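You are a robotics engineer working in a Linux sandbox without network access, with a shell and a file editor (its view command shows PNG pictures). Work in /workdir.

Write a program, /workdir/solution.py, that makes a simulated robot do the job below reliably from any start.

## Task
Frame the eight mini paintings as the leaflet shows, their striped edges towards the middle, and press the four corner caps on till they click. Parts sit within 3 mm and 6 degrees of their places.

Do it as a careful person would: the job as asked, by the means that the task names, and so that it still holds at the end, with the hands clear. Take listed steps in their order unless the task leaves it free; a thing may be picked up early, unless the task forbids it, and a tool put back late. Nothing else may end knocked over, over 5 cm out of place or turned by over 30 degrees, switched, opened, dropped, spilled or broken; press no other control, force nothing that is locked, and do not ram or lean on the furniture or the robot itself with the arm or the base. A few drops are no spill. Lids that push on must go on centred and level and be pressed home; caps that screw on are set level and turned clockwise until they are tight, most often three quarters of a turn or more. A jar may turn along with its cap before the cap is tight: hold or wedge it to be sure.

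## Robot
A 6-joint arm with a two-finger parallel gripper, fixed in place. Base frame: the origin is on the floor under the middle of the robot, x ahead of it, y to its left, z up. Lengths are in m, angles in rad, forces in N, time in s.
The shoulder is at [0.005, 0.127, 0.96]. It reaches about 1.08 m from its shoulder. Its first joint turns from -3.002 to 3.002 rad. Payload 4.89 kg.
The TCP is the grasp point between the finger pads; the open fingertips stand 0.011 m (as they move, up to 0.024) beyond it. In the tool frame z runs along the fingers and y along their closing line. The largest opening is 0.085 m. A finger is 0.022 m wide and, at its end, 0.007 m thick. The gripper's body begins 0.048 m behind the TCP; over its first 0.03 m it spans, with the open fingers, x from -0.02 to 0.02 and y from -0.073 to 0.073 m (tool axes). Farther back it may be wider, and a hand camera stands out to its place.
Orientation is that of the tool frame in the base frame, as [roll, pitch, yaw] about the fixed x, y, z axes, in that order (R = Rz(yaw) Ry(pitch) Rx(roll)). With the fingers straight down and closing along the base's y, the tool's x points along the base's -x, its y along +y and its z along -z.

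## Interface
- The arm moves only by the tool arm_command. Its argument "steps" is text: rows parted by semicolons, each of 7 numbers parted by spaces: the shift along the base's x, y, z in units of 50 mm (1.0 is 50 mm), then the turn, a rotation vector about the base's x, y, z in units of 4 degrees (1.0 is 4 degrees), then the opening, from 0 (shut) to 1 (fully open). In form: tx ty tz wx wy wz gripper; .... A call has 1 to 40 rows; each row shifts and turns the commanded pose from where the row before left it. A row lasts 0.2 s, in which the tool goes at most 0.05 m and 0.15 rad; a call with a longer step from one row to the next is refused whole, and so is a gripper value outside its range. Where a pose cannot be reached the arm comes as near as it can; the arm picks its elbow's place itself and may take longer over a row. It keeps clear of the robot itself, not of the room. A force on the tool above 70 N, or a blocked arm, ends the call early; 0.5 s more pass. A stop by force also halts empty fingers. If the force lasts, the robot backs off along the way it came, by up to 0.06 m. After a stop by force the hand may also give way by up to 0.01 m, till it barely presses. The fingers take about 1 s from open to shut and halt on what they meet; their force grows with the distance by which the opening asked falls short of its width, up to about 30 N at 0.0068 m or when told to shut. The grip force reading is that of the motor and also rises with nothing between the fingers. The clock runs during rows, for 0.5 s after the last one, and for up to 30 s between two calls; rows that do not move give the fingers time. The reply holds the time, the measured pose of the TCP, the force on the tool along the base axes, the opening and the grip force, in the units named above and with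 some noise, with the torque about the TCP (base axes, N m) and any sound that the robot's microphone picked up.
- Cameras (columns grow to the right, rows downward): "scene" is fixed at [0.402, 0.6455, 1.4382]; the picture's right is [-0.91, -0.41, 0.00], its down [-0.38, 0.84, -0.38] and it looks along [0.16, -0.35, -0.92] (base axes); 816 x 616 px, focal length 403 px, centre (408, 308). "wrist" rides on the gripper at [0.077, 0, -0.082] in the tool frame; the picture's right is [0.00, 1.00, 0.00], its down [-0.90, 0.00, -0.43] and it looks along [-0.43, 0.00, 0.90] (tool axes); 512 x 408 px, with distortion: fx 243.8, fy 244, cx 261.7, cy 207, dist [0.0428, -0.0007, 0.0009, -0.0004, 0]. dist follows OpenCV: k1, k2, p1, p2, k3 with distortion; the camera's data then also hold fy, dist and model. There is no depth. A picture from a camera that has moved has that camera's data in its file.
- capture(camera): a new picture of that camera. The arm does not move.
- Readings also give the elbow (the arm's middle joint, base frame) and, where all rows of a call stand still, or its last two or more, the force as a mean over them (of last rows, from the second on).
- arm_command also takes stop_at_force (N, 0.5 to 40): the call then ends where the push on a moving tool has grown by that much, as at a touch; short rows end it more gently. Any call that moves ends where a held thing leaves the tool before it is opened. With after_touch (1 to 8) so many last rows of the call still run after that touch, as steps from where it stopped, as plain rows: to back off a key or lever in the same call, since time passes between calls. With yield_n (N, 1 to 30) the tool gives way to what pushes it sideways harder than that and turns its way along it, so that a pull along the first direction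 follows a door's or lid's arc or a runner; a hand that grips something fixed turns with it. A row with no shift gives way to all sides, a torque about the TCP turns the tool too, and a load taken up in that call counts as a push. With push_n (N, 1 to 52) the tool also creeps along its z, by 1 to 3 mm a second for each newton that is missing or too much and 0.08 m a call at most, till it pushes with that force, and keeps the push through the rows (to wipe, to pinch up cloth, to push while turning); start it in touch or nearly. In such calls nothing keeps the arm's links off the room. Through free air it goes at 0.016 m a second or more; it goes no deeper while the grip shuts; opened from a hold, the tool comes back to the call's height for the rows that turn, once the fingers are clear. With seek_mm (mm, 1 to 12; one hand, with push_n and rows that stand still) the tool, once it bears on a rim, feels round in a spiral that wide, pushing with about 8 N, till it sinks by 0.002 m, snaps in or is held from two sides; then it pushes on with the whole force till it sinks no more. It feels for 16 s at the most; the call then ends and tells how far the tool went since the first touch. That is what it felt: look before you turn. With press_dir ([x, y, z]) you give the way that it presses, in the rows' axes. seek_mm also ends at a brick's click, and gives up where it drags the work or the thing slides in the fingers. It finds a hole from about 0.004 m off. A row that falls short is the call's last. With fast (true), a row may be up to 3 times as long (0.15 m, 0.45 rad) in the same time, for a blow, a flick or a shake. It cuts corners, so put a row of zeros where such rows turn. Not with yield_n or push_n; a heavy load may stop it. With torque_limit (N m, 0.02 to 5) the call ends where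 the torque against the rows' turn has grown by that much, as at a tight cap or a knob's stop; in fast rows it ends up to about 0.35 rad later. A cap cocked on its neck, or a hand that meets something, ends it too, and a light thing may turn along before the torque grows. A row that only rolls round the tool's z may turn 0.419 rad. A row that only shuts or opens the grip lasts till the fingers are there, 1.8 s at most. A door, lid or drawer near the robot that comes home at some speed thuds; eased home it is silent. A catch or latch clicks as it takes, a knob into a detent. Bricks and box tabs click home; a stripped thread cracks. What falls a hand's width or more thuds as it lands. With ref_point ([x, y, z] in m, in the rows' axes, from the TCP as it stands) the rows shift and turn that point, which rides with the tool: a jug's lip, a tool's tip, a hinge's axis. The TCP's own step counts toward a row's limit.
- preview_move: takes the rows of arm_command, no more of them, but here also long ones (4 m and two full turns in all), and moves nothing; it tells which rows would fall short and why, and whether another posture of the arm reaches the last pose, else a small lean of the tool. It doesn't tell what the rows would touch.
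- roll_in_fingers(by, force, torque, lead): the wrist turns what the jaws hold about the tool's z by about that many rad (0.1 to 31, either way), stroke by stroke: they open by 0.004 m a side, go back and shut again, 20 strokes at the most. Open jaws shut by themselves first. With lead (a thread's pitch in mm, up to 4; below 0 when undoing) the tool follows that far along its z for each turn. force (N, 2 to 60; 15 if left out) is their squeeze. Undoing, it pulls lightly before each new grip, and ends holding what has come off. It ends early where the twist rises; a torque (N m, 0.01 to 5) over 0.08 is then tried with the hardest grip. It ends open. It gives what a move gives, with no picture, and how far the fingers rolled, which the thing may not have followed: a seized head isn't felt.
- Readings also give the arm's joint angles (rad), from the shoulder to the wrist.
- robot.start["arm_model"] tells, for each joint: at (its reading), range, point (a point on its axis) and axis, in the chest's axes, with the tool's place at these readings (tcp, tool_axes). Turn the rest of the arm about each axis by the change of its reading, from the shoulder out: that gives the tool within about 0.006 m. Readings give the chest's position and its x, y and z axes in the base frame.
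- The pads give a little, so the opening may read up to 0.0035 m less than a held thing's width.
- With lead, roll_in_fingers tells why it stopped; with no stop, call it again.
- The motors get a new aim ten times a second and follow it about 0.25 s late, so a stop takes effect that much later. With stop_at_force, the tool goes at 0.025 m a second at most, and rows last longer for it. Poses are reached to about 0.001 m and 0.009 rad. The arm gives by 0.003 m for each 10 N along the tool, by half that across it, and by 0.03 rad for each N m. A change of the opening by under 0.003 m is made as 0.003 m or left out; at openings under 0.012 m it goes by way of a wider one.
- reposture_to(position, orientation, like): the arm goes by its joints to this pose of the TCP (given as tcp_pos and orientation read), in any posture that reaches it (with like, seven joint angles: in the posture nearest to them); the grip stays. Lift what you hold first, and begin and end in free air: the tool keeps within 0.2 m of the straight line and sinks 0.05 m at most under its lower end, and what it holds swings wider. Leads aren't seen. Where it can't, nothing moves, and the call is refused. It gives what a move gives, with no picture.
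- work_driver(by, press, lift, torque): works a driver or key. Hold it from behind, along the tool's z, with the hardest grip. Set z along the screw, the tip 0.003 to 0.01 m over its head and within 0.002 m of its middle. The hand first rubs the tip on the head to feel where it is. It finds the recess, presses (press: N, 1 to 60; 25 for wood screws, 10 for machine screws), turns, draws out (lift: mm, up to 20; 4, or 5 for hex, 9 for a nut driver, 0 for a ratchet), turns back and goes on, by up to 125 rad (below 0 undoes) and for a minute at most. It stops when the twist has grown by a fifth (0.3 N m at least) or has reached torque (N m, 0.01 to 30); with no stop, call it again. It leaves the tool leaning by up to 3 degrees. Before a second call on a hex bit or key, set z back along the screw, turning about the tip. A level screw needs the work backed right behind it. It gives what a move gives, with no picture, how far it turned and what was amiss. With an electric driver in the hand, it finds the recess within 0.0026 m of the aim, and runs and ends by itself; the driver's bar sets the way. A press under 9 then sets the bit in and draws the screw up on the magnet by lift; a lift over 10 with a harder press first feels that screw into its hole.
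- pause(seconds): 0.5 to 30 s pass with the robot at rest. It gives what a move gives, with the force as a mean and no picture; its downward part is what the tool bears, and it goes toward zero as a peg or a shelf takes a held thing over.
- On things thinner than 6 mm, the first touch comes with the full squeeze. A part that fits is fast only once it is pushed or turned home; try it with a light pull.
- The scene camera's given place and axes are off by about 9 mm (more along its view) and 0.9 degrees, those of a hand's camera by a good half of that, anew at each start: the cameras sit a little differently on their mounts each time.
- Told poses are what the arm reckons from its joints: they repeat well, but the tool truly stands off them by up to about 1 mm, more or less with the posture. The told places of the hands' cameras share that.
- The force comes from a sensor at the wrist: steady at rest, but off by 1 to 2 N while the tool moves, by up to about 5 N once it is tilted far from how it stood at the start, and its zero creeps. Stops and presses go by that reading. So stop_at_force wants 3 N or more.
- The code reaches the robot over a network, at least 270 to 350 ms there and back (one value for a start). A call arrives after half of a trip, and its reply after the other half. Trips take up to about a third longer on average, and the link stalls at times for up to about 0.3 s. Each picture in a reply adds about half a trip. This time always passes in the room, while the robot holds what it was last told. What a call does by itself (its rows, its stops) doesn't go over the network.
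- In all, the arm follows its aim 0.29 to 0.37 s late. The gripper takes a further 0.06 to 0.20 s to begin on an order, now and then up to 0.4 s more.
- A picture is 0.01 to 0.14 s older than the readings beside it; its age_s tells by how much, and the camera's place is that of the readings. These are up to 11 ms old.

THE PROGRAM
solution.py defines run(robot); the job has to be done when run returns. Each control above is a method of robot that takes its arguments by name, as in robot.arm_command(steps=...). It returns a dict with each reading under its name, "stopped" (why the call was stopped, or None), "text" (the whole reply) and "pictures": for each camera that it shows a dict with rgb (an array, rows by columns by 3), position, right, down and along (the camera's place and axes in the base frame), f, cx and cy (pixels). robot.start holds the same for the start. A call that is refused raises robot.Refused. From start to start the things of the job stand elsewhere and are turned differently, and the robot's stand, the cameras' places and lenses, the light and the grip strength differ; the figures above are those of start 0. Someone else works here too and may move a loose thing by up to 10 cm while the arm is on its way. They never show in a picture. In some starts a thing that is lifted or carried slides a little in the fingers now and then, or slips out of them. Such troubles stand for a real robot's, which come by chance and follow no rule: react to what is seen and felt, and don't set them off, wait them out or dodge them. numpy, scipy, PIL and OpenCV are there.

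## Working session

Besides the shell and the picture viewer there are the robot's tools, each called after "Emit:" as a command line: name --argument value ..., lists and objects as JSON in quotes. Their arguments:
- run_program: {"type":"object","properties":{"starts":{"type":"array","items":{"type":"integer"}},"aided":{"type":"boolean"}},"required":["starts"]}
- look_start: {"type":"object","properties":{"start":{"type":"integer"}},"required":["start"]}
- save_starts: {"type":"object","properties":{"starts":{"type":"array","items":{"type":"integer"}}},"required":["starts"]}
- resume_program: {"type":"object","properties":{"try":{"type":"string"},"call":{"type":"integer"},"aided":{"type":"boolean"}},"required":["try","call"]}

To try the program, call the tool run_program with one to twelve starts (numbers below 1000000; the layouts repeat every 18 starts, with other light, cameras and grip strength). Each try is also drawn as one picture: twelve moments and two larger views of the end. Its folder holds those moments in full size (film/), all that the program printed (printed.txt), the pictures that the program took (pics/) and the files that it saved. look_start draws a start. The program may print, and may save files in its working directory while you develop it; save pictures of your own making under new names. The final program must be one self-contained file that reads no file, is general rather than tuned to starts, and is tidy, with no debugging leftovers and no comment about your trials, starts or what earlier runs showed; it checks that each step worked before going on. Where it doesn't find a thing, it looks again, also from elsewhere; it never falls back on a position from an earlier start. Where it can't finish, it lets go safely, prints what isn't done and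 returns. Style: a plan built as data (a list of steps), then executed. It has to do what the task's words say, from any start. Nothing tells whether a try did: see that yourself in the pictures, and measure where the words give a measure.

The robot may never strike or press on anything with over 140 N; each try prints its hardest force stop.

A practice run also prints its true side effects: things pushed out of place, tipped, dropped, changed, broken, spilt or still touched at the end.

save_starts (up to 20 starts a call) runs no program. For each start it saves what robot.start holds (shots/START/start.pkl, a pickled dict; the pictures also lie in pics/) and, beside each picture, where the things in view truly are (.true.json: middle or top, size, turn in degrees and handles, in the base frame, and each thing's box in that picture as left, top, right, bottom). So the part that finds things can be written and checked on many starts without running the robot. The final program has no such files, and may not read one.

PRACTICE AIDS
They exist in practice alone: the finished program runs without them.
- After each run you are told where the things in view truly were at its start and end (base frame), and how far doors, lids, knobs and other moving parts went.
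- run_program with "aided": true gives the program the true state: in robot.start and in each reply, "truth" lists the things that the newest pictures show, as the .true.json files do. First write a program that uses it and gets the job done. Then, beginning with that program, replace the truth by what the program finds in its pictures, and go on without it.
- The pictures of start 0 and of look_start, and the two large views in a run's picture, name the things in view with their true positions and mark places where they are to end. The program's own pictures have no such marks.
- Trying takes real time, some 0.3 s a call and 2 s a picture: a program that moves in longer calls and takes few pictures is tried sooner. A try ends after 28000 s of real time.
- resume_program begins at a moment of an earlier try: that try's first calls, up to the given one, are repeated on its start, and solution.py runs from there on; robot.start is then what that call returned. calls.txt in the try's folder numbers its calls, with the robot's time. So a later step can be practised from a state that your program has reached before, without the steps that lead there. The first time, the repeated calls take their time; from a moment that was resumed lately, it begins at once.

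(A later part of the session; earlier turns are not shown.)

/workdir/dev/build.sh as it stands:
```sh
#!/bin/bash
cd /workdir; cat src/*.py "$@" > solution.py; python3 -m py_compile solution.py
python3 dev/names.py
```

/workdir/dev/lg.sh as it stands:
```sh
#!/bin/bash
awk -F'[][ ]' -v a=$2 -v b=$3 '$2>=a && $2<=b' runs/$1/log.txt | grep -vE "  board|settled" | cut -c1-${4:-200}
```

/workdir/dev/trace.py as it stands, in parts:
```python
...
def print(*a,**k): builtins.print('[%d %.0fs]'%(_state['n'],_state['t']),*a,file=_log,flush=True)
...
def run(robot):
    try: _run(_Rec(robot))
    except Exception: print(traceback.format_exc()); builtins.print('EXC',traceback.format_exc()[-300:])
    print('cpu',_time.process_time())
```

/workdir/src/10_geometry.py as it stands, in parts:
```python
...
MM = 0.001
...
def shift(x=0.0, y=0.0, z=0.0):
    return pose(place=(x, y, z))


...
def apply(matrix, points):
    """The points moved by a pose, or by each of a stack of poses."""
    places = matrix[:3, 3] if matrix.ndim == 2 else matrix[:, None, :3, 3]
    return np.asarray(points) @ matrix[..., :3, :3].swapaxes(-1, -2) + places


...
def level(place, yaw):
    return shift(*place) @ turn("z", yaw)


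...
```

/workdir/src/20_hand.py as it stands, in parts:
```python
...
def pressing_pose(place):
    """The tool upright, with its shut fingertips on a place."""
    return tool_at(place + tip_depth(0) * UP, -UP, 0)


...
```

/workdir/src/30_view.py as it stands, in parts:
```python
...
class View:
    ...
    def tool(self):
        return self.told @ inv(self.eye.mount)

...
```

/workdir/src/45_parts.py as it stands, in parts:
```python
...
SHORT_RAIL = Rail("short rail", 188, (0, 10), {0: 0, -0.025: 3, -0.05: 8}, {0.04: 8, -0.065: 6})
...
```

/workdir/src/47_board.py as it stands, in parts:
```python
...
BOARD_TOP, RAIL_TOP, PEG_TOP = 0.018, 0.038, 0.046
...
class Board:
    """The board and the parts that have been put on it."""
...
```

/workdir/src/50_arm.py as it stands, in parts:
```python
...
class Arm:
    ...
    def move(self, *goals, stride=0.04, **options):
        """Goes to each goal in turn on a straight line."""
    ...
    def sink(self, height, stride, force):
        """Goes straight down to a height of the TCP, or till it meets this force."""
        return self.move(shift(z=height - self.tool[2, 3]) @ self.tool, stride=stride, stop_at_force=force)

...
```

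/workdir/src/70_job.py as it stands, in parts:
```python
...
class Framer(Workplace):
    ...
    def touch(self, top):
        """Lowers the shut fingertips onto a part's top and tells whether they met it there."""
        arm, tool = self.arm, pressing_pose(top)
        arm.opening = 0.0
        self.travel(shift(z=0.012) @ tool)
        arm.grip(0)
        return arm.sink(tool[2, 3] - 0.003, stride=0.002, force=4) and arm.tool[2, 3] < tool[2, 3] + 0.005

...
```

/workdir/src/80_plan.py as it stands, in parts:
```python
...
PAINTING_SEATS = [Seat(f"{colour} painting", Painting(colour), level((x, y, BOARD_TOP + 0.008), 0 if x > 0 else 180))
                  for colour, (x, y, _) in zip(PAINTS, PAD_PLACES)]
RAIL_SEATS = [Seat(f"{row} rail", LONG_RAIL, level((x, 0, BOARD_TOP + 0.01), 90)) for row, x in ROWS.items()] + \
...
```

View /workdir/tmp/a.png

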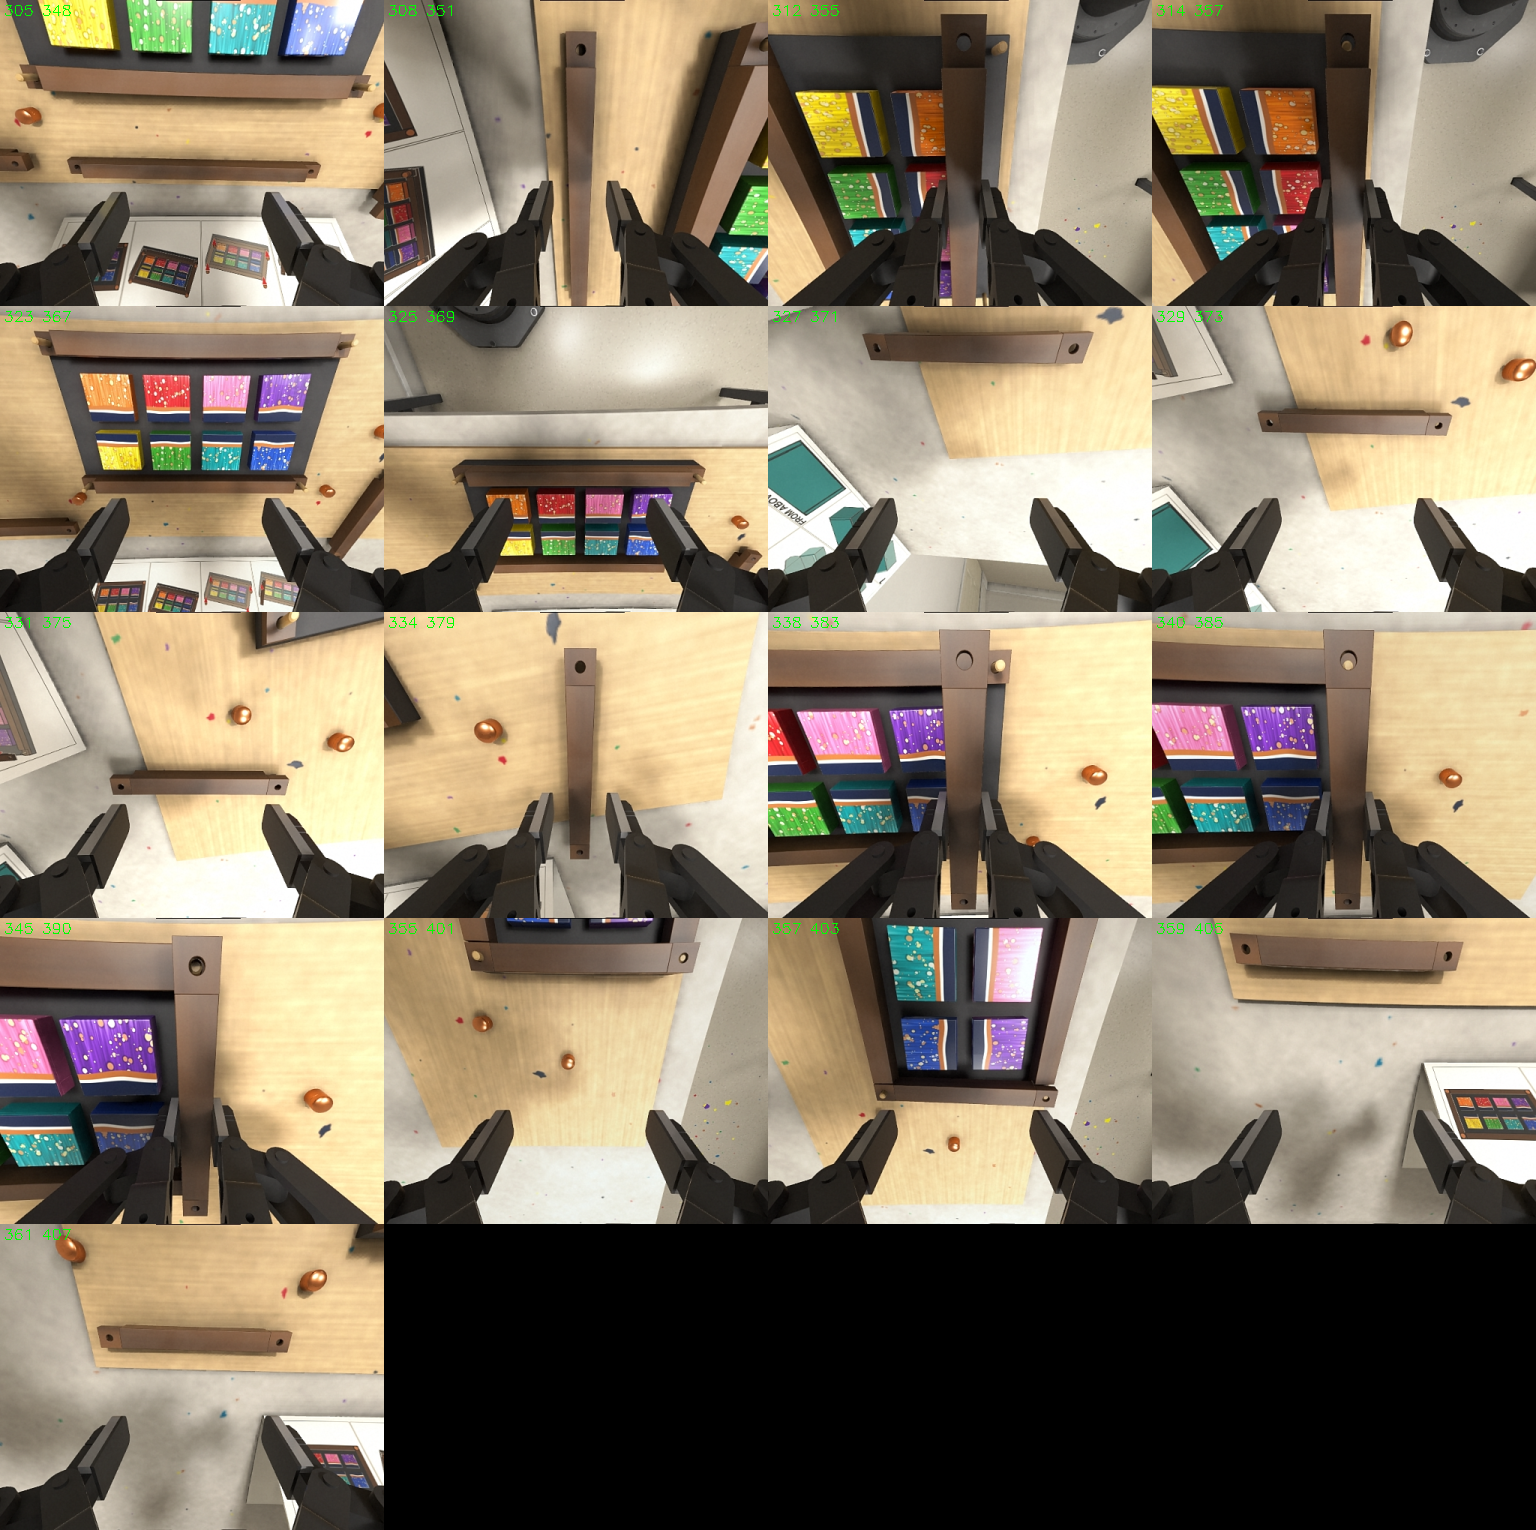

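```bash
cd /workdir && cat > dev/railpress.py <<'EOF'

def _feel(s):
    arm=s.arm
    s.board=Board(level((0.5314,0.3543,0.7488),-1.1))
    s.board.filled=PAINTING_SEATS+RAIL_SEATS; s.around.middle=s.board.at[:3,3].copy()
    top=apply(s.board.at,(-0.062,0.15,RAIL_TOP+0.0087)); home=pressing_pose(top)[2,3]-0.0087
    print('touch',s.touch(top),'home',home)
    t=arm.tool
    for f in (6,12,20):
        arm.run([],rests=4,push_n=f); print('still',f,'above %.1f'%(1000*(arm.tool[2,3]-home)))
    for f in (8,):
        for dx,dy in ((2,0),(0,2),(0,-2),(-2,0),(3,0)):
            arm.move(shift(dx*MM,dy*MM,(arm.tool-t)[2,3])@t,stride=0.001,push_n=f,rests=2); print('drag',dx,dy,f,'above %.1f'%(1000*(arm.tool[2,3]-home)))
    arm.move(shift(z=0.03)@arm.tool,stride=0.006)
def build_plan(): return [('d',_feel,())]
EOF
dev/build.sh dev/trace.py dev/railpress.py; for a in "025_start52 320 362" "026_start62 330 349" "026_start55 318 343" "026_start55 392 410" "026_start63 499 539"; do echo "## $a"; dev/lg.sh $a 170; done
```

```text
unused ['extra']
## 025_start52 320 362
[320 636s]   in hand [-0.52 -0.05  0.09] [ 0.   -0.28  0.05] share 0.81 prior 0.61 toolx [-1.    0.01] 
[322 641s]     {'stop_at_force': 4.5} [0.5815, 0.415, 0.8049] F [0.1, 0.1, 0.7] T [-0.05, 0.01, 0.0] w 0.0201 stopped in row 14: the force on the tool c  
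[323 641s]   in hand [ 0.13  0.17 -0.84] [ 0.02  0.35 -0.05] share 0.87 prior 0.69 toolx [-1.    0.01] 
[324 644s]     {'push_n': 6, 'yield_n': 1} [0.5808, 0.4151, 0.8026] F [1.8, -0.4, 3.9] T [0.06, -0.29, 0.04] w 0.0201 None  [-0.01, -0.5, 3.4]
[325 646s]     {'push_n': 6, 'yield_n': 1} [0.5809, 0.4151, 0.8014] F [0.2, -1.4, 5.1] T [0.04, -0.33, 0.0] w 0.0201 None  [0.02, -0.33, 4.49]
[326 647s]     {'push_n': 6, 'yield_n': 1} [0.5809, 0.4148, 0.8009] F [-0.4, 1.2, 4.6] T [0.01, -0.38, 0.07] w 0.0201 None  [-0.03, 0.01, 4.73]
[327 649s]     {'push_n': 4} [0.5813, 0.4155, 0.8011] F [-1.2, -4.5, 4.6] T [-0.01, -0.37, 0.05] w 0.0201 None  
[328 651s]     {'push_n': 6, 'yield_n': 1} [0.5811, 0.4157, 0.8006] F [0.5, -2.6, 3.7] T [0.06, -0.32, 0.05] w 0.0201 None  [0.62, -2.2, 4.09]
[328 651s]   fed True calls 7 [0.95 6.31]
[328 651s]   let go at [ -0.34 150.76  33.78]
[337 670s]   sits left rail False [1.11 0.09 2.24] mm [ 2.09 -0.83 -0.51] deg share 0.57 True
[343 685s]   sits left rail False [ 0.33  2.42 -0.83] mm [-0.04  1.13  1.25] deg share 0.52 True
[343 685s]  examine short rail (0.5805 0.4151 0.7770 yaw -0.1 tilt 0.0)
[351 700s]   measure short rail (0.5803 0.4158 0.7824 yaw -0.1 tilt 3.5) share 0.78 
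[351 700s]   move final True cost 0.3/0.6 lean 0 tcp [ 0.    0.   18.02] slack 16 roll 28/27 tooltilt 3/0 goal (0.5801 0.4153 0.7770 yaw 0.1 tilt 0.0) cpu 0.2
[355 714s]     {'stop_at_force': 6} [0.5787, 0.4148, 0.8052] F [-0.1, 0.1, -0.2] T [0.0, 0.0, 0.0] w 0.036 stopped in row 12: the force on the tool c  
[355 714s] Trying the left rail again: the fingers met something above it.
[361 728s]   sits left rail True [0.27 0.56 1.92] mm [ 2.39 -0.94 -0.43] deg share 0.55 True
[361 728s] ===== right rail
[361 728s]  examine short rail (0.7940 -0.0680 0.7590 yaw 21.0 tilt 0.0)
## 026_start62 330 349
[330 671s]     {'push_n': 6, 'yield_n': 1} [0.5873, 0.4558, 0.8022] F [-0.2, -0.4, 4.8] T [-0.03, -0.45, -0.01] w 0.0202 None  [-0.29, -0.67, 4.87]
[331 673s]     {'push_n': 4} [0.5876, 0.4559, 0.802] F [2.5, -2.6, 4.3] T [-0.06, -0.43, 0.05] w 0.0202 None  
[332 675s]     {'push_n': 6, 'yield_n': 1} [0.5876, 0.4559, 0.8016] F [0.8, -1.4, 4.1] T [-0.09, -0.34, 0.07] w 0.0202 None  [0.73, -1.84, 4.81]
[333 676s]     {'push_n': 4} [0.5873, 0.456, 0.8016] F [2.5, -3.1, 4.7] T [0.02, -0.28, 0.27] w 0.0202 None  
[334 678s]     {'push_n': 6, 'yield_n': 1} [0.5873, 0.4559, 0.8016] F [1.4, 0.3, 6.4] T [0.07, -0.28, 0.22] w 0.0202 None  [1.99, -0.19, 5.47]
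[335 680s]     {'push_n': 4} [0.5873, 0.4559, 0.8015] F [-2.0, -1.2, 5.3] T [0.05, -0.36, 0.2] w 0.0202 None  
[336 682s]     {'push_n': 6, 'yield_n': 1} [0.5873, 0.4556, 0.8013] F [1.8, 0.8, 4.5] T [0.04, -0.3, 0.03] w 0.0202 None  [0.89, 0.25, 4.54]
[337 684s]     {'push_n': 4} [0.5881, 0.4556, 0.8017] F [-3.1, 0.0, 3.8] T [0.03, -0.33, 0.06] w 0.0202 None  
[338 686s]     {'push_n': 6, 'yield_n': 1} [0.5877, 0.4553, 0.8006] F [0.5, 0.6, 4.7] T [0.08, -0.49, 0.07] w 0.0202 None  [-0.19, 0.9, 4.55]
[339 688s]     {'push_n': 6, 'yield_n': 1} [0.5876, 0.4554, 0.7999] F [1.4, 0.7, 4.9] T [0.04, -0.46, 0.06] w 0.0202 None  [0.86, 0.64, 4.82]
[339 688s]   fed True calls 13 [0.2  6.21]
[339 688s]   let go at [  0.01 149.97  33.76]
[348 708s]   sits left rail True [ 0.8  -0.49  2.27] mm [ 1.   -1.16 -0.6 ] deg share 0.54 True
[348 708s] ===== right rail
[348 708s]  examine short rail (0.6810 -0.0990 0.7586 yaw -90.0 tilt 0.0)
## 026_start55 318 343
[320 642s]     {'stop_at_force': 4.5} [0.6305, 0.3151, 0.8034] F [-1.1, -0.3, -1.0] T [0.03, -0.18, 0.04] w 0.02 stopped in row 14: the force on the tool c  
[321 642s]   in hand [-0.39  0.21 -0.41] [ 0.01 -1.32  0.22] share 0.77 prior 0.35 toolx [-1.    0.01] 
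[322 644s]     {'push_n': 6, 'yield_n': 1} [0.6307, 0.3152, 0.8005] F [-3.1, -0.8, 4.5] T [0.0, -0.25, 0.06] w 0.02 None  [-2.5, -0.7, 3.23]
[323 646s]     {'push_n': 6, 'yield_n': 1} [0.6307, 0.3153, 0.8005] F [0.7, -0.5, 5.6] T [0.13, -0.14, 0.05] w 0.02 None  [0.05, -0.05, 5.31]
[324 647s]     {'push_n': 4} [0.6306, 0.3155, 0.8005] F [1.4, -3.7, 4.0] T [0.06, -0.28, 0.09] w 0.02 None  
[325 649s]     {'push_n': 6, 'yield_n': 1} [0.6307, 0.3155, 0.8004] F [-2.8, -1.0, 6.6] T [0.05, -0.21, 0.07] w 0.02 None  [-1.63, -1.9, 5.77]
[326 650s]     {'push_n': 4} [0.6305, 0.3155, 0.8004] F [4.3, -2.1, 3.7] T [0.07, 0.02, 0.09] w 0.02 None  
[327 652s]     {'push_n': 6, 'yield_n': 1} [0.6305, 0.3155, 0.8004] F [-0.5, 1.1, 5.3] T [0.08, -0.29, 0.07] w 0.02 None  [-0.09, -0.86, 5.7]
[328 654s]     {'push_n': 4} [0.631, 0.3157, 0.8004] F [-3.0, -2.5, 4.7] T [0.07, -0.05, 0.09] w 0.02 None  
[329 656s]     {'push_n': 6, 'yield_n': 1} [0.6309, 0.3154, 0.8004] F [-0.3, 0.7, 4.6] T [0.08, -0.15, 0.06] w 0.02 None  [-1.14, -0.48, 4.7]
[330 657s]     {'push_n': 4} [0.6311, 0.3152, 0.8004] F [-3.1, 0.6, 4.9] T [0.04, -0.14, 0.04] w 0.02 None  
[331 659s]     {'push_n': 6, 'yield_n': 1} [0.6312, 0.3151, 0.8003] F [-0.3, 0.8, 6.0] T [0.12, -0.22, 0.03] w 0.02 None  [-0.85, 0.86, 5.28]
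[331 659s]   fed True calls 12 [1.11 6.38]
[331 659s]   let go at [  0.79 150.11  33.17]
[338 672s]   sits left rail False [ 0.48 -0.43 -0.63] mm [-2.87  0.99 -0.16] deg share 0.43 True
[342 677s]   sits left rail True [ 0.41  1.52 -1.02] mm [0.42 0.9  0.94] deg share 0.53 True
[342 677s] ===== right rail
[342 677s]  examine short rail (0.8680 -0.2380 0.7591 yaw 57.0 tilt 0.0)
## 026_start55 392 410
[392 781s]     {'push_n': 6, 'yield_n': 1} [0.6306, 0.0154, 0.7997] F [-0.5, -0.8, 5.7] T [0.11, 0.17, 0.04] w 0.02 None  [-1.42, -0.86, 5.41]
[393 784s]     {'push_n': 4} [0.6305, 0.0142, 0.7997] F [-0.1, 7.4, 4.0] T [0.18, 0.23, -0.01] w 0.02 None  
[394 785s]     {'push_n': 6, 'yield_n': 1} [0.6305, 0.0143, 0.7998] F [-1.3, 0.0, 4.7] T [0.08, 0.16, 0.02] w 0.02 None  [-0.78, 0.86, 4.66]
[395 787s]     {'push_n': 4} [0.6306, 0.0143, 0.7997] F [-7.2, 0.7, 4.9] T [0.1, -0.02, 0.03] w 0.02 None  
[396 789s]     {'push_n': 6, 'yield_n': 1} [0.6306, 0.0143, 0.7997] F [-0.9, -0.3, 5.7] T [0.09, 0.17, 0.06] w 0.02 None  [-1.29, 0.8, 4.87]
[397 791s]     {'push_n': 4} [0.6302, 0.0141, 0.7997] F [4.7, 2.6, 4.4] T [0.02, -0.09, 0.01] w 0.02 None  
[398 793s]     {'push_n': 6, 'yield_n': 1} [0.6303, 0.0143, 0.7996] F [1.0, -1.3, 4.6] T [0.0, -0.24, 0.0] w 0.02 None  [0.8, -0.09, 5.38]
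[399 795s]     {'push_n': 4} [0.6301, 0.015, 0.7997] F [5.6, -4.5, 3.5] T [0.05, -0.03, 0.08] w 0.02 None  
[400 797s]     {'push_n': 6, 'yield_n': 1} [0.6301, 0.0151, 0.7996] F [1.3, -1.3, 5.1] T [0.06, -0.23, -0.02] w 0.02 None  [1.33, -1.94, 5.34]
[401 799s]     {'push_n': 4} [0.6301, 0.0155, 0.7995] F [0.3, -7.0, 2.0] T [-0.02, -0.29, 0.07] w 0.02 None  
[402 800s]     {'push_n': 6, 'yield_n': 1} [0.6301, 0.0154, 0.7995] F [0.0, 0.1, 5.5] T [-0.02, 0.12, 0.02] w 0.02 None  [-0.09, -1.33, 5.45]
[402 800s]   fed True calls 26 [0.9  6.78]
[402 800s]   let go at [  -0.48 -149.63   32.46]
[409 815s]   sits right rail True [0.75 0.26 2.01] mm [ 2.89 -0.31 -0.39] deg share 0.57 True
[409 815s] survey
## 026_start63 499 539
[499 1048s]   measure short rail (0.6857 0.1715 0.7823 yaw -0.8 tilt 3.4) share 0.82 
[499 1048s]   move final True cost 7.0/10.3 lean -20 tcp [ 8.22 -0.   18.54] slack 16 roll 3/3 tooltilt 17/20 goal (0.6853 0.1720 0.7770 yaw -0.8 tilt 0.0) cpu 0.2
[504 1065s]   picked; precheck 0.4 mm share 0.83 w 0.0200
[505 1067s]     {'stop_at_force': 4.5} [0.6939, 0.171, 0.8012] F [0.5, -0.3, 2.3] T [0.08, 0.16, -0.05] w 0.02 stopped in row 3: the force on the tool ch  
[506 1067s]   in hand [-1.1   0.28 -1.81] [-0.    1.19  0.04] share 0.72 prior 0.69 toolx [-0.96  0.01] 
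[507 1069s]     {'push_n': 6, 'yield_n': 1} [0.6938, 0.171, 0.8012] F [0.6, 0.8, 9.3] T [0.0, 0.26, 0.03] w 0.02 None  [1.49, -1.05, 5.0]
[508 1071s]     {'push_n': 4} [0.695, 0.1707, 0.801] F [-0.2, 0.7, 3.9] T [0.15, -0.29, 0.04] w 0.02 None  
[509 1073s]     {'push_n': 6, 'yield_n': 1} [0.6949, 0.1708, 0.8006] F [1.2, -1.8, 4.4] T [0.14, -0.21, -0.11] w 0.02 None  [0.46, -0.49, 5.12]
[510 1074s]     {'push_n': 4} [0.6952, 0.1708, 0.8007] F [-1.6, -0.8, 3.8] T [0.09, -0.3, -0.07] w 0.02 None  
[511 1076s]     {'push_n': 6, 'yield_n': 1} [0.6949, 0.1709, 0.8005] F [1.6, -1.4, 5.7] T [0.09, 0.26, 0.0] w 0.02 None  [0.58, -0.84, 5.33]
[512 1078s]     {'push_n': 4} [0.6948, 0.1709, 0.8006] F [4.8, -0.3, 2.3] T [0.11, -0.2, -0.03] w 0.02 None  
[513 1080s]     {'push_n': 6, 'yield_n': 1} [0.6948, 0.1708, 0.8005] F [0.9, 0.6, 4.9] T [0.14, -0.01, -0.05] w 0.02 None  [1.61, -0.41, 5.41]
[514 1082s]     {'push_n': 4} [0.6945, 0.1713, 0.8006] F [3.4, -5.6, 4.4] T [-0.04, -0.25, -0.03] w 0.02 None  
[515 1083s]     {'push_n': 6, 'yield_n': 1} [0.6944, 0.1714, 0.8005] F [2.9, -1.2, 5.6] T [0.1, 0.22, 0.01] w 0.02 None  [3.44, -1.31, 4.86]
[516 1085s]     {'push_n': 4} [0.6944, 0.1715, 0.8005] F [1.0, -4.5, 3.6] T [-0.01, -0.09, 0.03] w 0.02 None  
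[517 1087s]     {'push_n': 6, 'yield_n': 1} [0.6943, 0.1716, 0.8004] F [2.3, -1.2, 6.7] T [0.06, 0.28, -0.02] w 0.02 None  [1.48, -1.97, 5.29]
[518 1089s]     {'push_n': 4} [0.695, 0.1717, 0.8003] F [-2.9, -4.3, 6.8] T [0.05, -0.2, -0.03] w 0.02 None  
[519 1091s]     {'push_n': 6, 'yield_n': 1} [0.6947, 0.1716, 0.8003] F [0.9, 0.8, 6.5] T [0.03, -0.06, -0.04] w 0.02 None  [0.46, -0.29, 6.29]
[520 1093s]     {'push_n': 4} [0.6945, 0.1708, 0.8002] F [-0.3, 5.9, 5.1] T [0.1, -0.01, -0.02] w 0.02 None  
[521 1094s]     {'push_n': 6, 'yield_n': 1} [0.6945, 0.1709, 0.8002] F [-0.3, -2.2, 6.8] T [0.07, -0.25, -0.08] w 0.02 None  [0.72, 0.4, 5.91]
[522 1096s]     {'push_n': 4} [0.695, 0.1709, 0.8002] F [-7.3, -0.4, 6.4] T [0.08, -0.12, 0.13] w 0.02 None  
[523 1098s]     {'push_n': 6, 'yield_n': 1} [0.6947, 0.1709, 0.8002] F [-0.4, -0.1, 3.3] T [0.04, -0.16, -0.04] w 0.02 None  [-0.47, 0.33, 5.17]
[524 1100s]     {'push_n': 4} [0.6933, 0.1707, 0.8004] F [4.8, 0.7, 1.3] T [0.11, -0.06, -0.08] w 0.02 None  
[525 1102s]     {'push_n': 6, 'yield_n': 1} [0.6933, 0.1706, 0.8001] F [2.4, -0.6, 5.8] T [0.03, 0.01, -0.04] w 0.02 None  [2.26, 0.13, 4.95]
[526 1104s]     {'push_n': 4} [0.6927, 0.1714, 0.8] F [4.1, -4.0, 2.2] T [0.0, -0.25, -0.07] w 0.02 None  
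[527 1106s]     {'push_n': 6, 'yield_n': 1} [0.6925, 0.1715, 0.8] F [2.9, -1.2, 4.9] T [0.11, 0.18, -0.03] w 0.02 None  [2.77, -1.78, 4.81]
[528 1108s]     {'push_n': 4} [0.6928, 0.1717, 0.7999] F [-4.0, -9.7, 7.1] T [-0.08, -0.15, 0.05] w 0.02 None  
[529 1110s]     {'push_n': 6, 'yield_n': 1} [0.6926, 0.1717, 0.8] F [2.1, -1.2, 5.5] T [-0.05, 0.0, 0.0] w 0.02 None  [1.12, -2.69, 5.8]
[530 1113s]     {'push_n': 4} [0.6938, 0.1723, 0.8001] F [-6.5, -4.7, 5.1] T [0.1, 0.35, 0.03] w 0.02 None  
[531 1115s]     {'push_n': 6, 'yield_n': 1} [0.6941, 0.1724, 0.7999] F [0.8, 0.4, 6.7] T [0.11, -0.06, -0.07] w 0.02 None  [0.26, -1.63, 5.64]
[531 1115s]   fed False calls 27 [1.62 8.78]
[531 1115s]   let go at [   0.93 -149.28   33.85]
[538 1130s]   sits right rail True [ 0.6  -0.47  1.71] mm [ 1.7  -0.43 -0.45] deg share 0.62 True
[538 1130s] survey
```

Emit:
resume_program --try "027_start72" --call 357

```text
start 72: the program ran to its end; ended at 861 s after 15 calls; force stops 0; side effects: none; picture: runs/032_start72/film.png
truly, at the start (base frame, m): backing board middle [0.531, 0.354, 0.772], turned -91.0 degrees; mini painting middle [0.629, 0.083, 0.757], turned -23.0 degrees; mini painting middle [0.564, 0.688, 0.757], turned 89.0 degrees; mini painting middle [0.479, 0.577, 0.757], turned 134.0 degrees; mini painting middle [0.567, -0.005, 0.757], turned 4.0 degrees; mini painting middle [0.49, 0.066, 0.757], turned 177.0 degrees; mini painting middle [0.756, 0.718, 0.757], turned 146.0 degrees; mini painting middle [0.408, 0.111, 0.756], turned 116.0 degrees; mini painting middle [0.654, 0.773, 0.754], turned 4.0 degrees; long frame rail middle [0.668, 0.351, 0.759], turned -91.0 degrees; short frame rail middle [0.701, 0.626, 0.759], turned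 168.0 degrees; long frame rail middle [0.72, 0.349, 0.759], turned -91.0 degrees; short frame rail middle [0.704, 0.055, 0.759], turned -91.0 degrees; corner cap middle [0.647, 0.562, 0.756], turned -51.0 degrees; corner cap middle [0.551, 0.61, 0.756], turned 141.0 degrees; corner cap middle [0.63, -0.052, 0.756], turned 137.0 degrees
truly, at the end (base frame, m): backing board middle [0.531, 0.354, 0.772], turned -91.0 degrees; mini painting middle [0.567, 0.453, 0.775], turned -92.0 degrees; mini painting middle [0.566, 0.387, 0.775], turned -92.0 degrees; mini painting middle [0.564, 0.321, 0.775], turned -92.0 degrees; mini painting middle [0.562, 0.254, 0.775], turned -92.0 degrees; mini painting middle [0.501, 0.454, 0.775], turned -90.0 degrees; mini painting middle [0.5, 0.389, 0.775], turned -92.0 degrees; mini painting middle [0.498, 0.322, 0.775], turned -91.0 degrees; mini painting middle [0.496, 0.256, 0.775], turned -91.0 degrees; long frame rail middle [0.615, 0.352, 0.777], turned -91.0 degrees; short frame rail middle [0.535, 0.504, 0.782], turned 178.0 degrees; long frame rail middle [0.447, 0.356, 0.777], turned -91.0 degrees; short frame rail middle [0.704, 0.055, 0.759], turned -91.0 degrees; corner cap middle [0.647, 0.562, 0.756], turned -51.0 degrees; corner cap middle [0.551, 0.611, 0.756], turned 141.0 degrees; corner cap middle [0.63, -0.052, 0.756], turned 137.0 degrees
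```

```bash
cd /workdir && d=$(ls -d runs/032*); echo $d; cut -c1-170 $d/log.txt
```

```text
runs/032_start72
[4 837s]     {'stop_at_force': 4} [0.4722, 0.5051, 0.8205] F [0.1, 0.0, 1.8] T [0.01, 0.02, 0.01] w 0.0 stopped in row 10: the force on the tool c  
[4 837s] touch True home 0.8108
[5 839s]     {'push_n': 6} [0.4722, 0.5051, 0.8205] F [-0.3, -0.9, 6.0] T [0.01, 0.11, 0.01] w 0.0 None  [-0.27, -0.68, 5.26]
[5 839s] still 6 above 9.7
[6 841s]     {'push_n': 12} [0.4723, 0.5052, 0.8204] F [-1.0, -1.5, 10.4] T [-0.06, 0.2, 0.0] w 0.0 None  [-1.17, -1.56, 10.69]
[6 841s] still 12 above 9.6
[7 843s]     {'push_n': 20} [0.4725, 0.5053, 0.8203] F [-2.7, -2.9, 19.6] T [-0.09, 0.3, 0.0] w 0.0 None  [-2.48, -2.77, 18.3]
[7 843s] still 20 above 9.5
[8 845s]     {'push_n': 8} [0.4726, 0.5054, 0.8204] F [-3.3, -0.8, 8.9] T [-0.05, 0.18, -0.01] w 0.0 None  [-3.09, -0.9, 9.04]
[8 845s] drag 2 0 8 above 9.6
[9 846s]     {'push_n': 8} [0.4729, 0.5059, 0.8205] F [-1.2, -3.6, 8.4] T [-0.04, 0.14, 0.03] w 0.0 None  [-1.28, -3.44, 8.24]
[9 846s] drag 0 2 8 above 9.7
[10 848s]     {'push_n': 8} [0.4728, 0.5051, 0.8207] F [-0.4, 1.4, 7.7] T [0.03, 0.12, -0.01] w 0.0 None  [-0.28, 1.75, 7.78]
[10 848s] drag 0 -2 8 above 9.9
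[11 851s]     {'push_n': 8} [0.4711, 0.5054, 0.8209] F [2.4, 1.7, 6.8] T [0.02, 0.02, -0.03] w 0.0 None  [2.81, 1.35, 7.36]
[11 851s] drag -2 0 8 above 10.1
[12 853s]     {'push_n': 8} [0.4737, 0.5047, 0.8204] F [-1.9, 1.7, 7.8] T [0.04, 0.14, -0.04] w 0.0 None  [-2.18, 1.63, 7.81]
[12 853s] drag 3 0 8 above 9.6
[13 855s] The paintings are framed and all four caps have clicked.
[15 860s] cpu 1.035955233
```

```bash
cd /workdir && cat > dev/railpress.py <<'EOF'

def _feel(s):
    arm=s.arm
    s.board=Board(level((0.5314,0.3543,0.7488),-1.1))
    s.board.filled=PAINTING_SEATS+RAIL_SEATS; s.around.middle=s.board.at[:3,3].copy()
    def rub(x,y,z,dx,f):
        top=apply(s.board.at,(x,y,RAIL_TOP+z)); home=pressing_pose(top)[2,3]-z
        r=s.touch(top); print('touch',r,'above %.1f'%(1000*(arm.tool[2,3]-home)))
        if r and dx: arm.move(shift(dx*MM)@arm.tool,stride=0.001,push_n=f,rests=1); print('drag',dx,f,'above %.1f'%(1000*(arm.tool[2,3]-home)))
        arm.move(shift(z=0.03)@arm.tool,stride=0.006)
    rub(-0.084,0.11,0,-4,6)
    rub(-0.062,0.15,0.0087,4,6)
def build_plan(): return [('d',_feel,())]
EOF
dev/build.sh dev/trace.py dev/railpress.py; grep -h -E "sits (far|near) rail True|===== (left|right) rail|  fed" runs/02[568]*/log.txt /dev/null >/dev/null; for f in runs/02[568]*/log.txt; do awk -v f=${f:5:11} 'BEGIN{printf "%s",f} /=====/{n=$4" "$5} /  fed/{if(n~/(left|right) rail/) printf " %s:calls %s",substr(n,1,1),$6} /let go at/{if(n~/rail/){s=$0; sub(/.*at \[/,"",s); split(s,a," "); if(a[3]+0>25) printf " | %s x=%s",substr(n,1,4),a[1]}} END{print ""}' $f; done
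```

```text
unused ['extra']
025_start50 | far  x=84.09 | near x=-83.65 l:calls 1 | left x=-0.26 r:calls 1 | righ x=0.27
025_start51 | far  x=83.93 | near x=-83.85 l:calls 1 | left x=-0.53 r:calls 3 | righ x=0.16
025_start52 | far  x=84.12 | near x=-83.63 l:calls 7 | left x=-0.34 r:calls 9 | righ x=0.28
025_start53 | far  x=84.27 | near x=-83.55 l:calls 1 | left x=0.56 r:calls 5 | righ x=0.51
025_start56 | far  x=83.79 | near x=-83.96 l:calls 5 | left x=-0.23 r:calls 1 | righ x=0.31
025_start57 | far  x=84.14 | near x=-83.82 l:calls 4 | left x=-0.06 r:calls 5 | righ x=-0.23
026_start54 | far  x=84.06 | near x=-84.06 l:calls 1 | left x=-0.04 r:calls 5 | righ x=0.01
026_start55 | far  x=83.8 | near x=-84.29 l:calls 12 | left x=0.79 r:calls 26 | righ x=-0.48
026_start58 | far  x=83.47 | near x=-83.63 l:calls 1 | left x=0.18 r:calls 9 | righ x=-1.57
026_start59 | far  x=84.08 | near x=-84. l:calls 1 | left x=-0.27 r:calls 1 | righ x=-0.02
026_start60 | far  x=83.98 | near x=-84.12 l:calls 4 | left x=-0.36 r:calls 1 | righ x=-0.16
026_start61 | far  x=83.97 | near x=-83.73 l:calls 4 | left x=-0.18 r:calls 1 | righ x=-0.02
026_start62 | far  x=83.97 | near x=-84.03 l:calls 13 | left x=0.01 r:calls 1 | righ x=-0.35
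026_start63 | far  x=83.87 | near x=-83.87 l:calls 1 | left x=-0.12 r:calls 6 | righ x=0.52 r:calls 27 | righ x=0.93
028_start68 | far  x=84.29 | near x=-83.92 l:calls 1 | left x=0.45 r:calls 1 | righ x=0.37
028_start72 | far  x=83.88 | near x=-84.11 l:calls 1 | left x=-0.07 r:calls 9 | righ x=0.07
```

Emit:
resume_program --try "027_start72" --call 357

```text
start 72: the program ran to its end; ended at 857 s after 13 calls; force stops 0; side effects: none; picture: runs/033_start72/film.png
truly, at the start (base frame, m): backing board middle [0.531, 0.354, 0.772], turned -91.0 degrees; mini painting middle [0.629, 0.083, 0.757], turned -23.0 degrees; mini painting middle [0.564, 0.688, 0.757], turned 89.0 degrees; mini painting middle [0.479, 0.577, 0.757], turned 134.0 degrees; mini painting middle [0.567, -0.005, 0.757], turned 4.0 degrees; mini painting middle [0.49, 0.066, 0.757], turned 177.0 degrees; mini painting middle [0.756, 0.718, 0.757], turned 146.0 degrees; mini painting middle [0.408, 0.111, 0.756], turned 116.0 degrees; mini painting middle [0.654, 0.773, 0.754], turned 4.0 degrees; long frame rail middle [0.668, 0.351, 0.759], turned -91.0 degrees; short frame rail middle [0.701, 0.626, 0.759], turned 168.0 degrees; long frame rail middle [0.72, 0.349, 0.759], turned -91.0 degrees; short frame rail middle [0.704, 0.055, 0.759], turned -91.0 degrees; corner cap middle [0.647, 0.562, 0.756], turned -51.0 degrees; corner cap middle [0.551, 0.61, 0.756], turned 141.0 degrees; corner cap middle [0.63, -0.052, 0.756], turned 137.0 degrees
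truly, at the end (base frame, m): backing board middle [0.531, 0.354, 0.772], turned -91.0 degrees; mini painting middle [0.567, 0.453, 0.775], turned -92.0 degrees; mini painting middle [0.565, 0.387, 0.775], turned -92.0 degrees; mini painting middle [0.564, 0.321, 0.775], turned -91.0 degrees; mini painting middle [0.562, 0.254, 0.775], turned -92.0 degrees; mini painting middle [0.5, 0.454, 0.775], turned -90.0 degrees; mini painting middle [0.5, 0.389, 0.775], turned -91.0 degrees; mini painting middle [0.498, 0.322, 0.775], turned -91.0 degrees; mini painting middle [0.496, 0.256, 0.775], turned -91.0 degrees; long frame rail middle [0.615, 0.352, 0.777], turned -91.0 degrees; short frame rail middle [0.535, 0.504, 0.782], turned 179.0 degrees; long frame rail middle [0.447, 0.356, 0.777], turned -91.0 degrees; short frame rail middle [0.704, 0.055, 0.759], turned -91.0 degrees; corner cap middle [0.647, 0.562, 0.756], turned -51.0 degrees; corner cap middle [0.551, 0.611, 0.756], turned 141.0 degrees; corner cap middle [0.63, -0.052, 0.756], turned 137.0 degrees
```

```bash
cd /workdir && d=$(ls -d runs/033*); echo $d; cut -c1-170 $d/log.txt
```

```text
runs/033_start72
[4 837s]     {'stop_at_force': 4} [0.4499, 0.4655, 0.8107] F [0.7, -0.1, 1.8] T [0.05, 0.07, 0.01] w 0.0 stopped in row 14: the force on the tool c  
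[4 837s] touch True above -0.1
[5 839s]     {'push_n': 6} [0.4469, 0.4659, 0.8107] F [2.8, -1.6, 5.3] T [0.03, 0.03, 0.01] w 0.0 None  
[5 839s] drag -4 6 above -0.1
[9 848s]     {'stop_at_force': 4} [0.472, 0.5053, 0.8207] F [0.4, -0.1, 2.2] T [0.05, 0.02, -0.01] w 0.0 stopped in row 10: the force on the tool c  
[9 848s] touch True above 9.9
[10 850s]     {'push_n': 6} [0.4755, 0.5056, 0.8205] F [-1.9, -0.3, 5.2] T [-0.04, 0.1, -0.01] w 0.0 None  
[10 850s] drag 4 6 above 9.7
[11 852s] The paintings are framed and all four caps have clicked.
[13 857s] cpu 0.536748448
```

```bash
cd /workdir && sed -n 338,347p runs/027_start72/calls.txt; dev/lg.sh 026_start55 368 381 150; cat > dev/railbench.py <<'EOF'

def _feel(s):
    arm=s.arm; arm.held,arm.opening=SHORT_RAIL,0.0
    t0=arm.tool.copy(); low=0.7985
    for off in (0,-1,1,-0.6,0.6,-1,1,0):
        arm.move(shift(0.002,0.002,0.004)@t0,shift(off*MM)@t0,rests=1)
        n=0
        for side in (1,-1,1,-1,1,-1):
            if not arm.sink(low,stride=0.0016,force=4.5) or arm.tool[2,3]<0.8005: break
            n+=1
            arm.move(shift(side*0.002,0,(arm.tool-t0)[2,3])@t0,stride=0.001); print('   shifted',side,(arm.tool-t0)[:2,3]*1000)
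        print('TRIAL',off,'shifts',n,'z %.4f'%arm.tool[2,3],(arm.tool-t0)[:2,3]*1000)
        if n==6: break
        arm.run([],rests=4,push_n=8,yield_n=1)
        arm.move(shift(z=t0[2,3]-arm.tool[2,3])@arm.tool,stride=0.003,stop_at_force=7)
    raise SystemExit
def build_plan(): return [('d',_feel,())]
_run2=run
def run(robot):
    try: _run2(robot)
    except SystemExit: pass
EOF
dev/build.sh dev/trace.py dev/railbench.py
```

```text
338 788.5 s capture
339 791.1 s arm_command
340 791.7 s capture
341 793.9 s arm_command
342 795.7 s arm_command
343 797.6 s arm_command
344 800.6 s arm_command
345 801.1 s capture
346 803.4 s arm_command
347 805.4 s arm_command
[370 745s]   picked; precheck 0.2 mm share 0.95 w 0.0200
[372 748s]   in hand [0.74 0.59 0.29] [0.02 0.05 0.02] share 0.77 prior 0.34 toolx [-1.   -0.04] 
[374 750s]   in hand [-0.68 -0.22 -0.33] [-0.02  0.14  0.03] share 0.83 prior 0.53 toolx [-1.  0.] 
[377 758s]     {'stop_at_force': 4.5} [0.6308, 0.0148, 0.8027] F [-0.1, -0.3, -0.5] T [0.06, 0.0, 0.04] w 0.02 stopped in row 13: the force on the too
[378 758s]   in hand [ 0.07 -0.26  0.28] [-0.03 -1.87  0.07] share 0.75 prior 0.42 toolx [-1.  0.] 
[379 760s]     {'push_n': 6, 'yield_n': 1} [0.6306, 0.0148, 0.8003] F [-0.6, -0.2, 2.9] T [0.1, -0.17, 0.01] w 0.02 None  [-0.59, 0.17, 2.83]
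[380 761s]     {'push_n': 6, 'yield_n': 1} [0.6307, 0.0147, 0.8003] F [-0.7, -0.3, 4.7] T [0.02, -0.2, 0.05] w 0.02 None  [-1.13, -0.11, 5.26]
[381 763s]     {'push_n': 4} [0.6307, 0.0146, 0.8002] F [1.5, 5.6, 2.8] T [0.15, -0.24, 0.19] w 0.02 None  
unused ['extra']
```

Emit:
resume_program --try "027_start72" --call 343

```text
start 72: the program ran to its end; ended at 899 s after 45 calls; force stops 0; side effects: mo short0 is still touched; picture: runs/034_start72/film.png
truly, at the start (base frame, m): backing board middle [0.531, 0.354, 0.772], turned -91.0 degrees; mini painting middle [0.629, 0.083, 0.757], turned -23.0 degrees; mini painting middle [0.564, 0.688, 0.757], turned 89.0 degrees; mini painting middle [0.479, 0.577, 0.757], turned 134.0 degrees; mini painting middle [0.567, -0.005, 0.757], turned 4.0 degrees; mini painting middle [0.49, 0.066, 0.757], turned 177.0 degrees; mini painting middle [0.756, 0.718, 0.757], turned 146.0 degrees; mini painting middle [0.408, 0.111, 0.756], turned 116.0 degrees; mini painting middle [0.654, 0.773, 0.754], turned 4.0 degrees; long frame rail middle [0.668, 0.351, 0.759], turned -91.0 degrees; short frame rail middle [0.701, 0.626, 0.759], turned 168.0 degrees; long frame rail middle [0.72, 0.349, 0.759], turned -91.0 degrees; short frame rail middle [0.704, 0.055, 0.759], turned -91.0 degrees; corner cap middle [0.647, 0.562, 0.756], turned -51.0 degrees; corner cap middle [0.551, 0.61, 0.756], turned 141.0 degrees; corner cap middle [0.63, -0.052, 0.756], turned 137.0 degrees
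truly, at the end (base frame, m): backing board middle [0.532, 0.354, 0.772], turned -92.0 degrees; mini painting middle [0.568, 0.453, 0.775], turned -92.0 degrees; mini painting middle [0.566, 0.387, 0.775], turned -92.0 degrees; mini painting middle [0.564, 0.321, 0.775], turned -92.0 degrees; mini painting middle [0.562, 0.255, 0.775], turned -92.0 degrees; mini painting middle [0.501, 0.454, 0.775], turned -90.0 degrees; mini painting middle [0.5, 0.389, 0.775], turned -92.0 degrees; mini painting middle [0.499, 0.323, 0.775], turned -92.0 degrees; mini painting middle [0.497, 0.257, 0.775], turned -92.0 degrees; long frame rail middle [0.616, 0.352, 0.777], turned -92.0 degrees; short frame rail middle [0.536, 0.504, 0.802], turned 179.0 degrees; long frame rail middle [0.448, 0.357, 0.777], turned -92.0 degrees; corner cap middle [0.647, 0.562, 0.756], turned -51.0 degrees; corner cap middle [0.551, 0.611, 0.756], turned 141.0 degrees; corner cap middle [0.63, -0.052, 0.756], turned 137.0 degrees; framing board middle [0.586, 0.353, 0.744], turned -91.0 degrees
```

```bash
cd /workdir && d=$(ls -d runs/034*); echo $d; cut -c1-135 $d/log.txt | sed 's/w 0.0.*//'
```

```text
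runs/034_start72
[3 803s]     {'stop_at_force': 4.5} [0.5351, 0.5041, 0.81] F [-0.2, -0.3, 1.4] T [0.02, 0.06, 0.02] 
[4 804s]     {} [0.5354, 0.5043, 0.8101] F [-6.5, -1.7, 3.5] T [0.05, -0.11, -0.11] 
[4 804s]    shifted 1 [-0.1 -0.1]
[5 806s]     {'stop_at_force': 4.5} [0.5364, 0.5039, 0.8085] F [-2.6, -0.3, 0.0] T [0.06, 0.06, 0.0] 
[6 808s]    shifted -1 [-0.3  0. ]
[7 810s]     {'stop_at_force': 4.5} [0.5351, 0.5043, 0.8046] F [0.4, -1.3, 1.1] T [0.07, 0.11, -0.07] 
[8 811s]    shifted 1 [0.5 0.1]
[9 813s]     {'stop_at_force': 4.5} [0.5359, 0.5045, 0.7999] F [-3.5, -4.0, 3.3] T [0.05, 0.11, -0.18] 
[9 813s] TRIAL 0 shifts 3 z 0.7999 [0.4 0.1]
[10 815s]     {'push_n': 8, 'yield_n': 1} [0.536, 0.5042, 0.7948] F [-0.6, -1.4, 4.6] T [0.08, 0.31, -0.24] 
[11 818s]     {'stop_at_force': 7} [0.5356, 0.5042, 0.8174] F [0.4, -0.3, 0.1] T [0.03, 0.05, 0.01] 
[13 823s] TRIAL -1 shifts 0 z 0.8001 [0.  0.3]
[14 825s]     {'push_n': 8, 'yield_n': 1} [0.5354, 0.5045, 0.7995] F [-0.6, -0.7, 7.5] T [-0.02, 0.28, 0.0] 
[15 828s]     {'stop_at_force': 7} [0.5353, 0.5046, 0.8163] F [0.4, -0.3, 0.2] T [0.04, 0.04, -0.01] 
[17 833s]     {'stop_at_force': 4.5} [0.5356, 0.504, 0.804] F [-0.2, 0.0, 0.4] T [0.05, 0.03, -0.01] 
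[18 834s]    shifted 1 [0.4 0. ]
[19 836s] TRIAL 1 shifts 1 z 0.7993 [ 1.2 -0.1]
[20 838s]     {'push_n': 8, 'yield_n': 1} [0.5368, 0.5043, 0.7945] F [0.0, -0.8, 3.8] T [0.02, -0.16, -0.03] 
[21 841s]     {'stop_at_force': 7} [0.5367, 0.5044, 0.8175] F [0.3, -0.3, 0.6] T [0.04, 0.02, 0.0] 
[23 846s]     {'stop_at_force': 4.5} [0.5355, 0.5048, 0.8098] F [0.3, 0.1, 1.0] T [-0.01, 0.03, 0.01] 
[24 847s]    shifted 1 [ 1.2 -0.1]
[25 850s] TRIAL -0.6 shifts 1 z 0.7980 [ 1.4 -0.1]
[26 852s]     {'push_n': 8, 'yield_n': 1} [0.5369, 0.5042, 0.7936] F [-0.9, -0.8, 6.0] T [-0.09, -0.15, -0.09] 
[27 855s]     {'stop_at_force': 7} [0.5365, 0.5041, 0.8167] F [-0.1, -0.3, 0.9] T [0.03, -0.02, -0.01] 
[29 860s] TRIAL 0.6 shifts 0 z 0.7986 [ 1.3 -0.3]
[30 862s]     {'push_n': 8, 'yield_n': 1} [0.5367, 0.504, 0.7935] F [-0.8, -1.0, 6.4] T [-0.02, 0.25, 0.0] 
[31 865s]     {'stop_at_force': 7} [0.5361, 0.5041, 0.8182] F [0.4, 0.1, 0.4] T [-0.02, 0.04, -0.02] 
[33 869s]     {'stop_at_force': 4.5} [0.5354, 0.5047, 0.8097] F [0.2, -0.2, 1.7] T [-0.04, -0.09, -0.03] 
[34 871s]    shifted 1 [0.8 0.3]
[35 874s] TRIAL -1 shifts 1 z 0.7988 [ 1.1 -0.1]
[36 876s]     {'push_n': 8, 'yield_n': 1} [0.5367, 0.5043, 0.7934] F [-0.4, -0.4, 5.2] T [-0.02, -0.08, 0.0] 
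[37 878s]     {'stop_at_force': 7} [0.5366, 0.5043, 0.818] F [0.3, -0.2, 0.5] T [0.04, 0.03, -0.01] 
[39 884s] TRIAL 1 shifts 0 z 0.7981 [1.1 0.3]
[40 886s]     {'push_n': 8, 'yield_n': 1} [0.537, 0.5045, 0.7935] F [0.3, -0.2, 5.0] T [0.05, 0.27, -0.02] 
[41 889s]     {'stop_at_force': 7} [0.5367, 0.5045, 0.8179] F [0.2, 0.1, 0.2] T [-0.03, 0.0, -0.01] 
[43 894s] TRIAL 0 shifts 0 z 0.7992 [0.5 0.3]
[44 896s]     {'push_n': 8, 'yield_n': 1} [0.5361, 0.5041, 0.7933] F [0.7, -0.5, 3.8] T [0.0, 0.18, 0.03] 
[45 899s]     {'stop_at_force': 7} [0.5361, 0.5042, 0.8186] F [0.6, -0.4, 1.2] T [0.08, 0.07, -0.02] 
```

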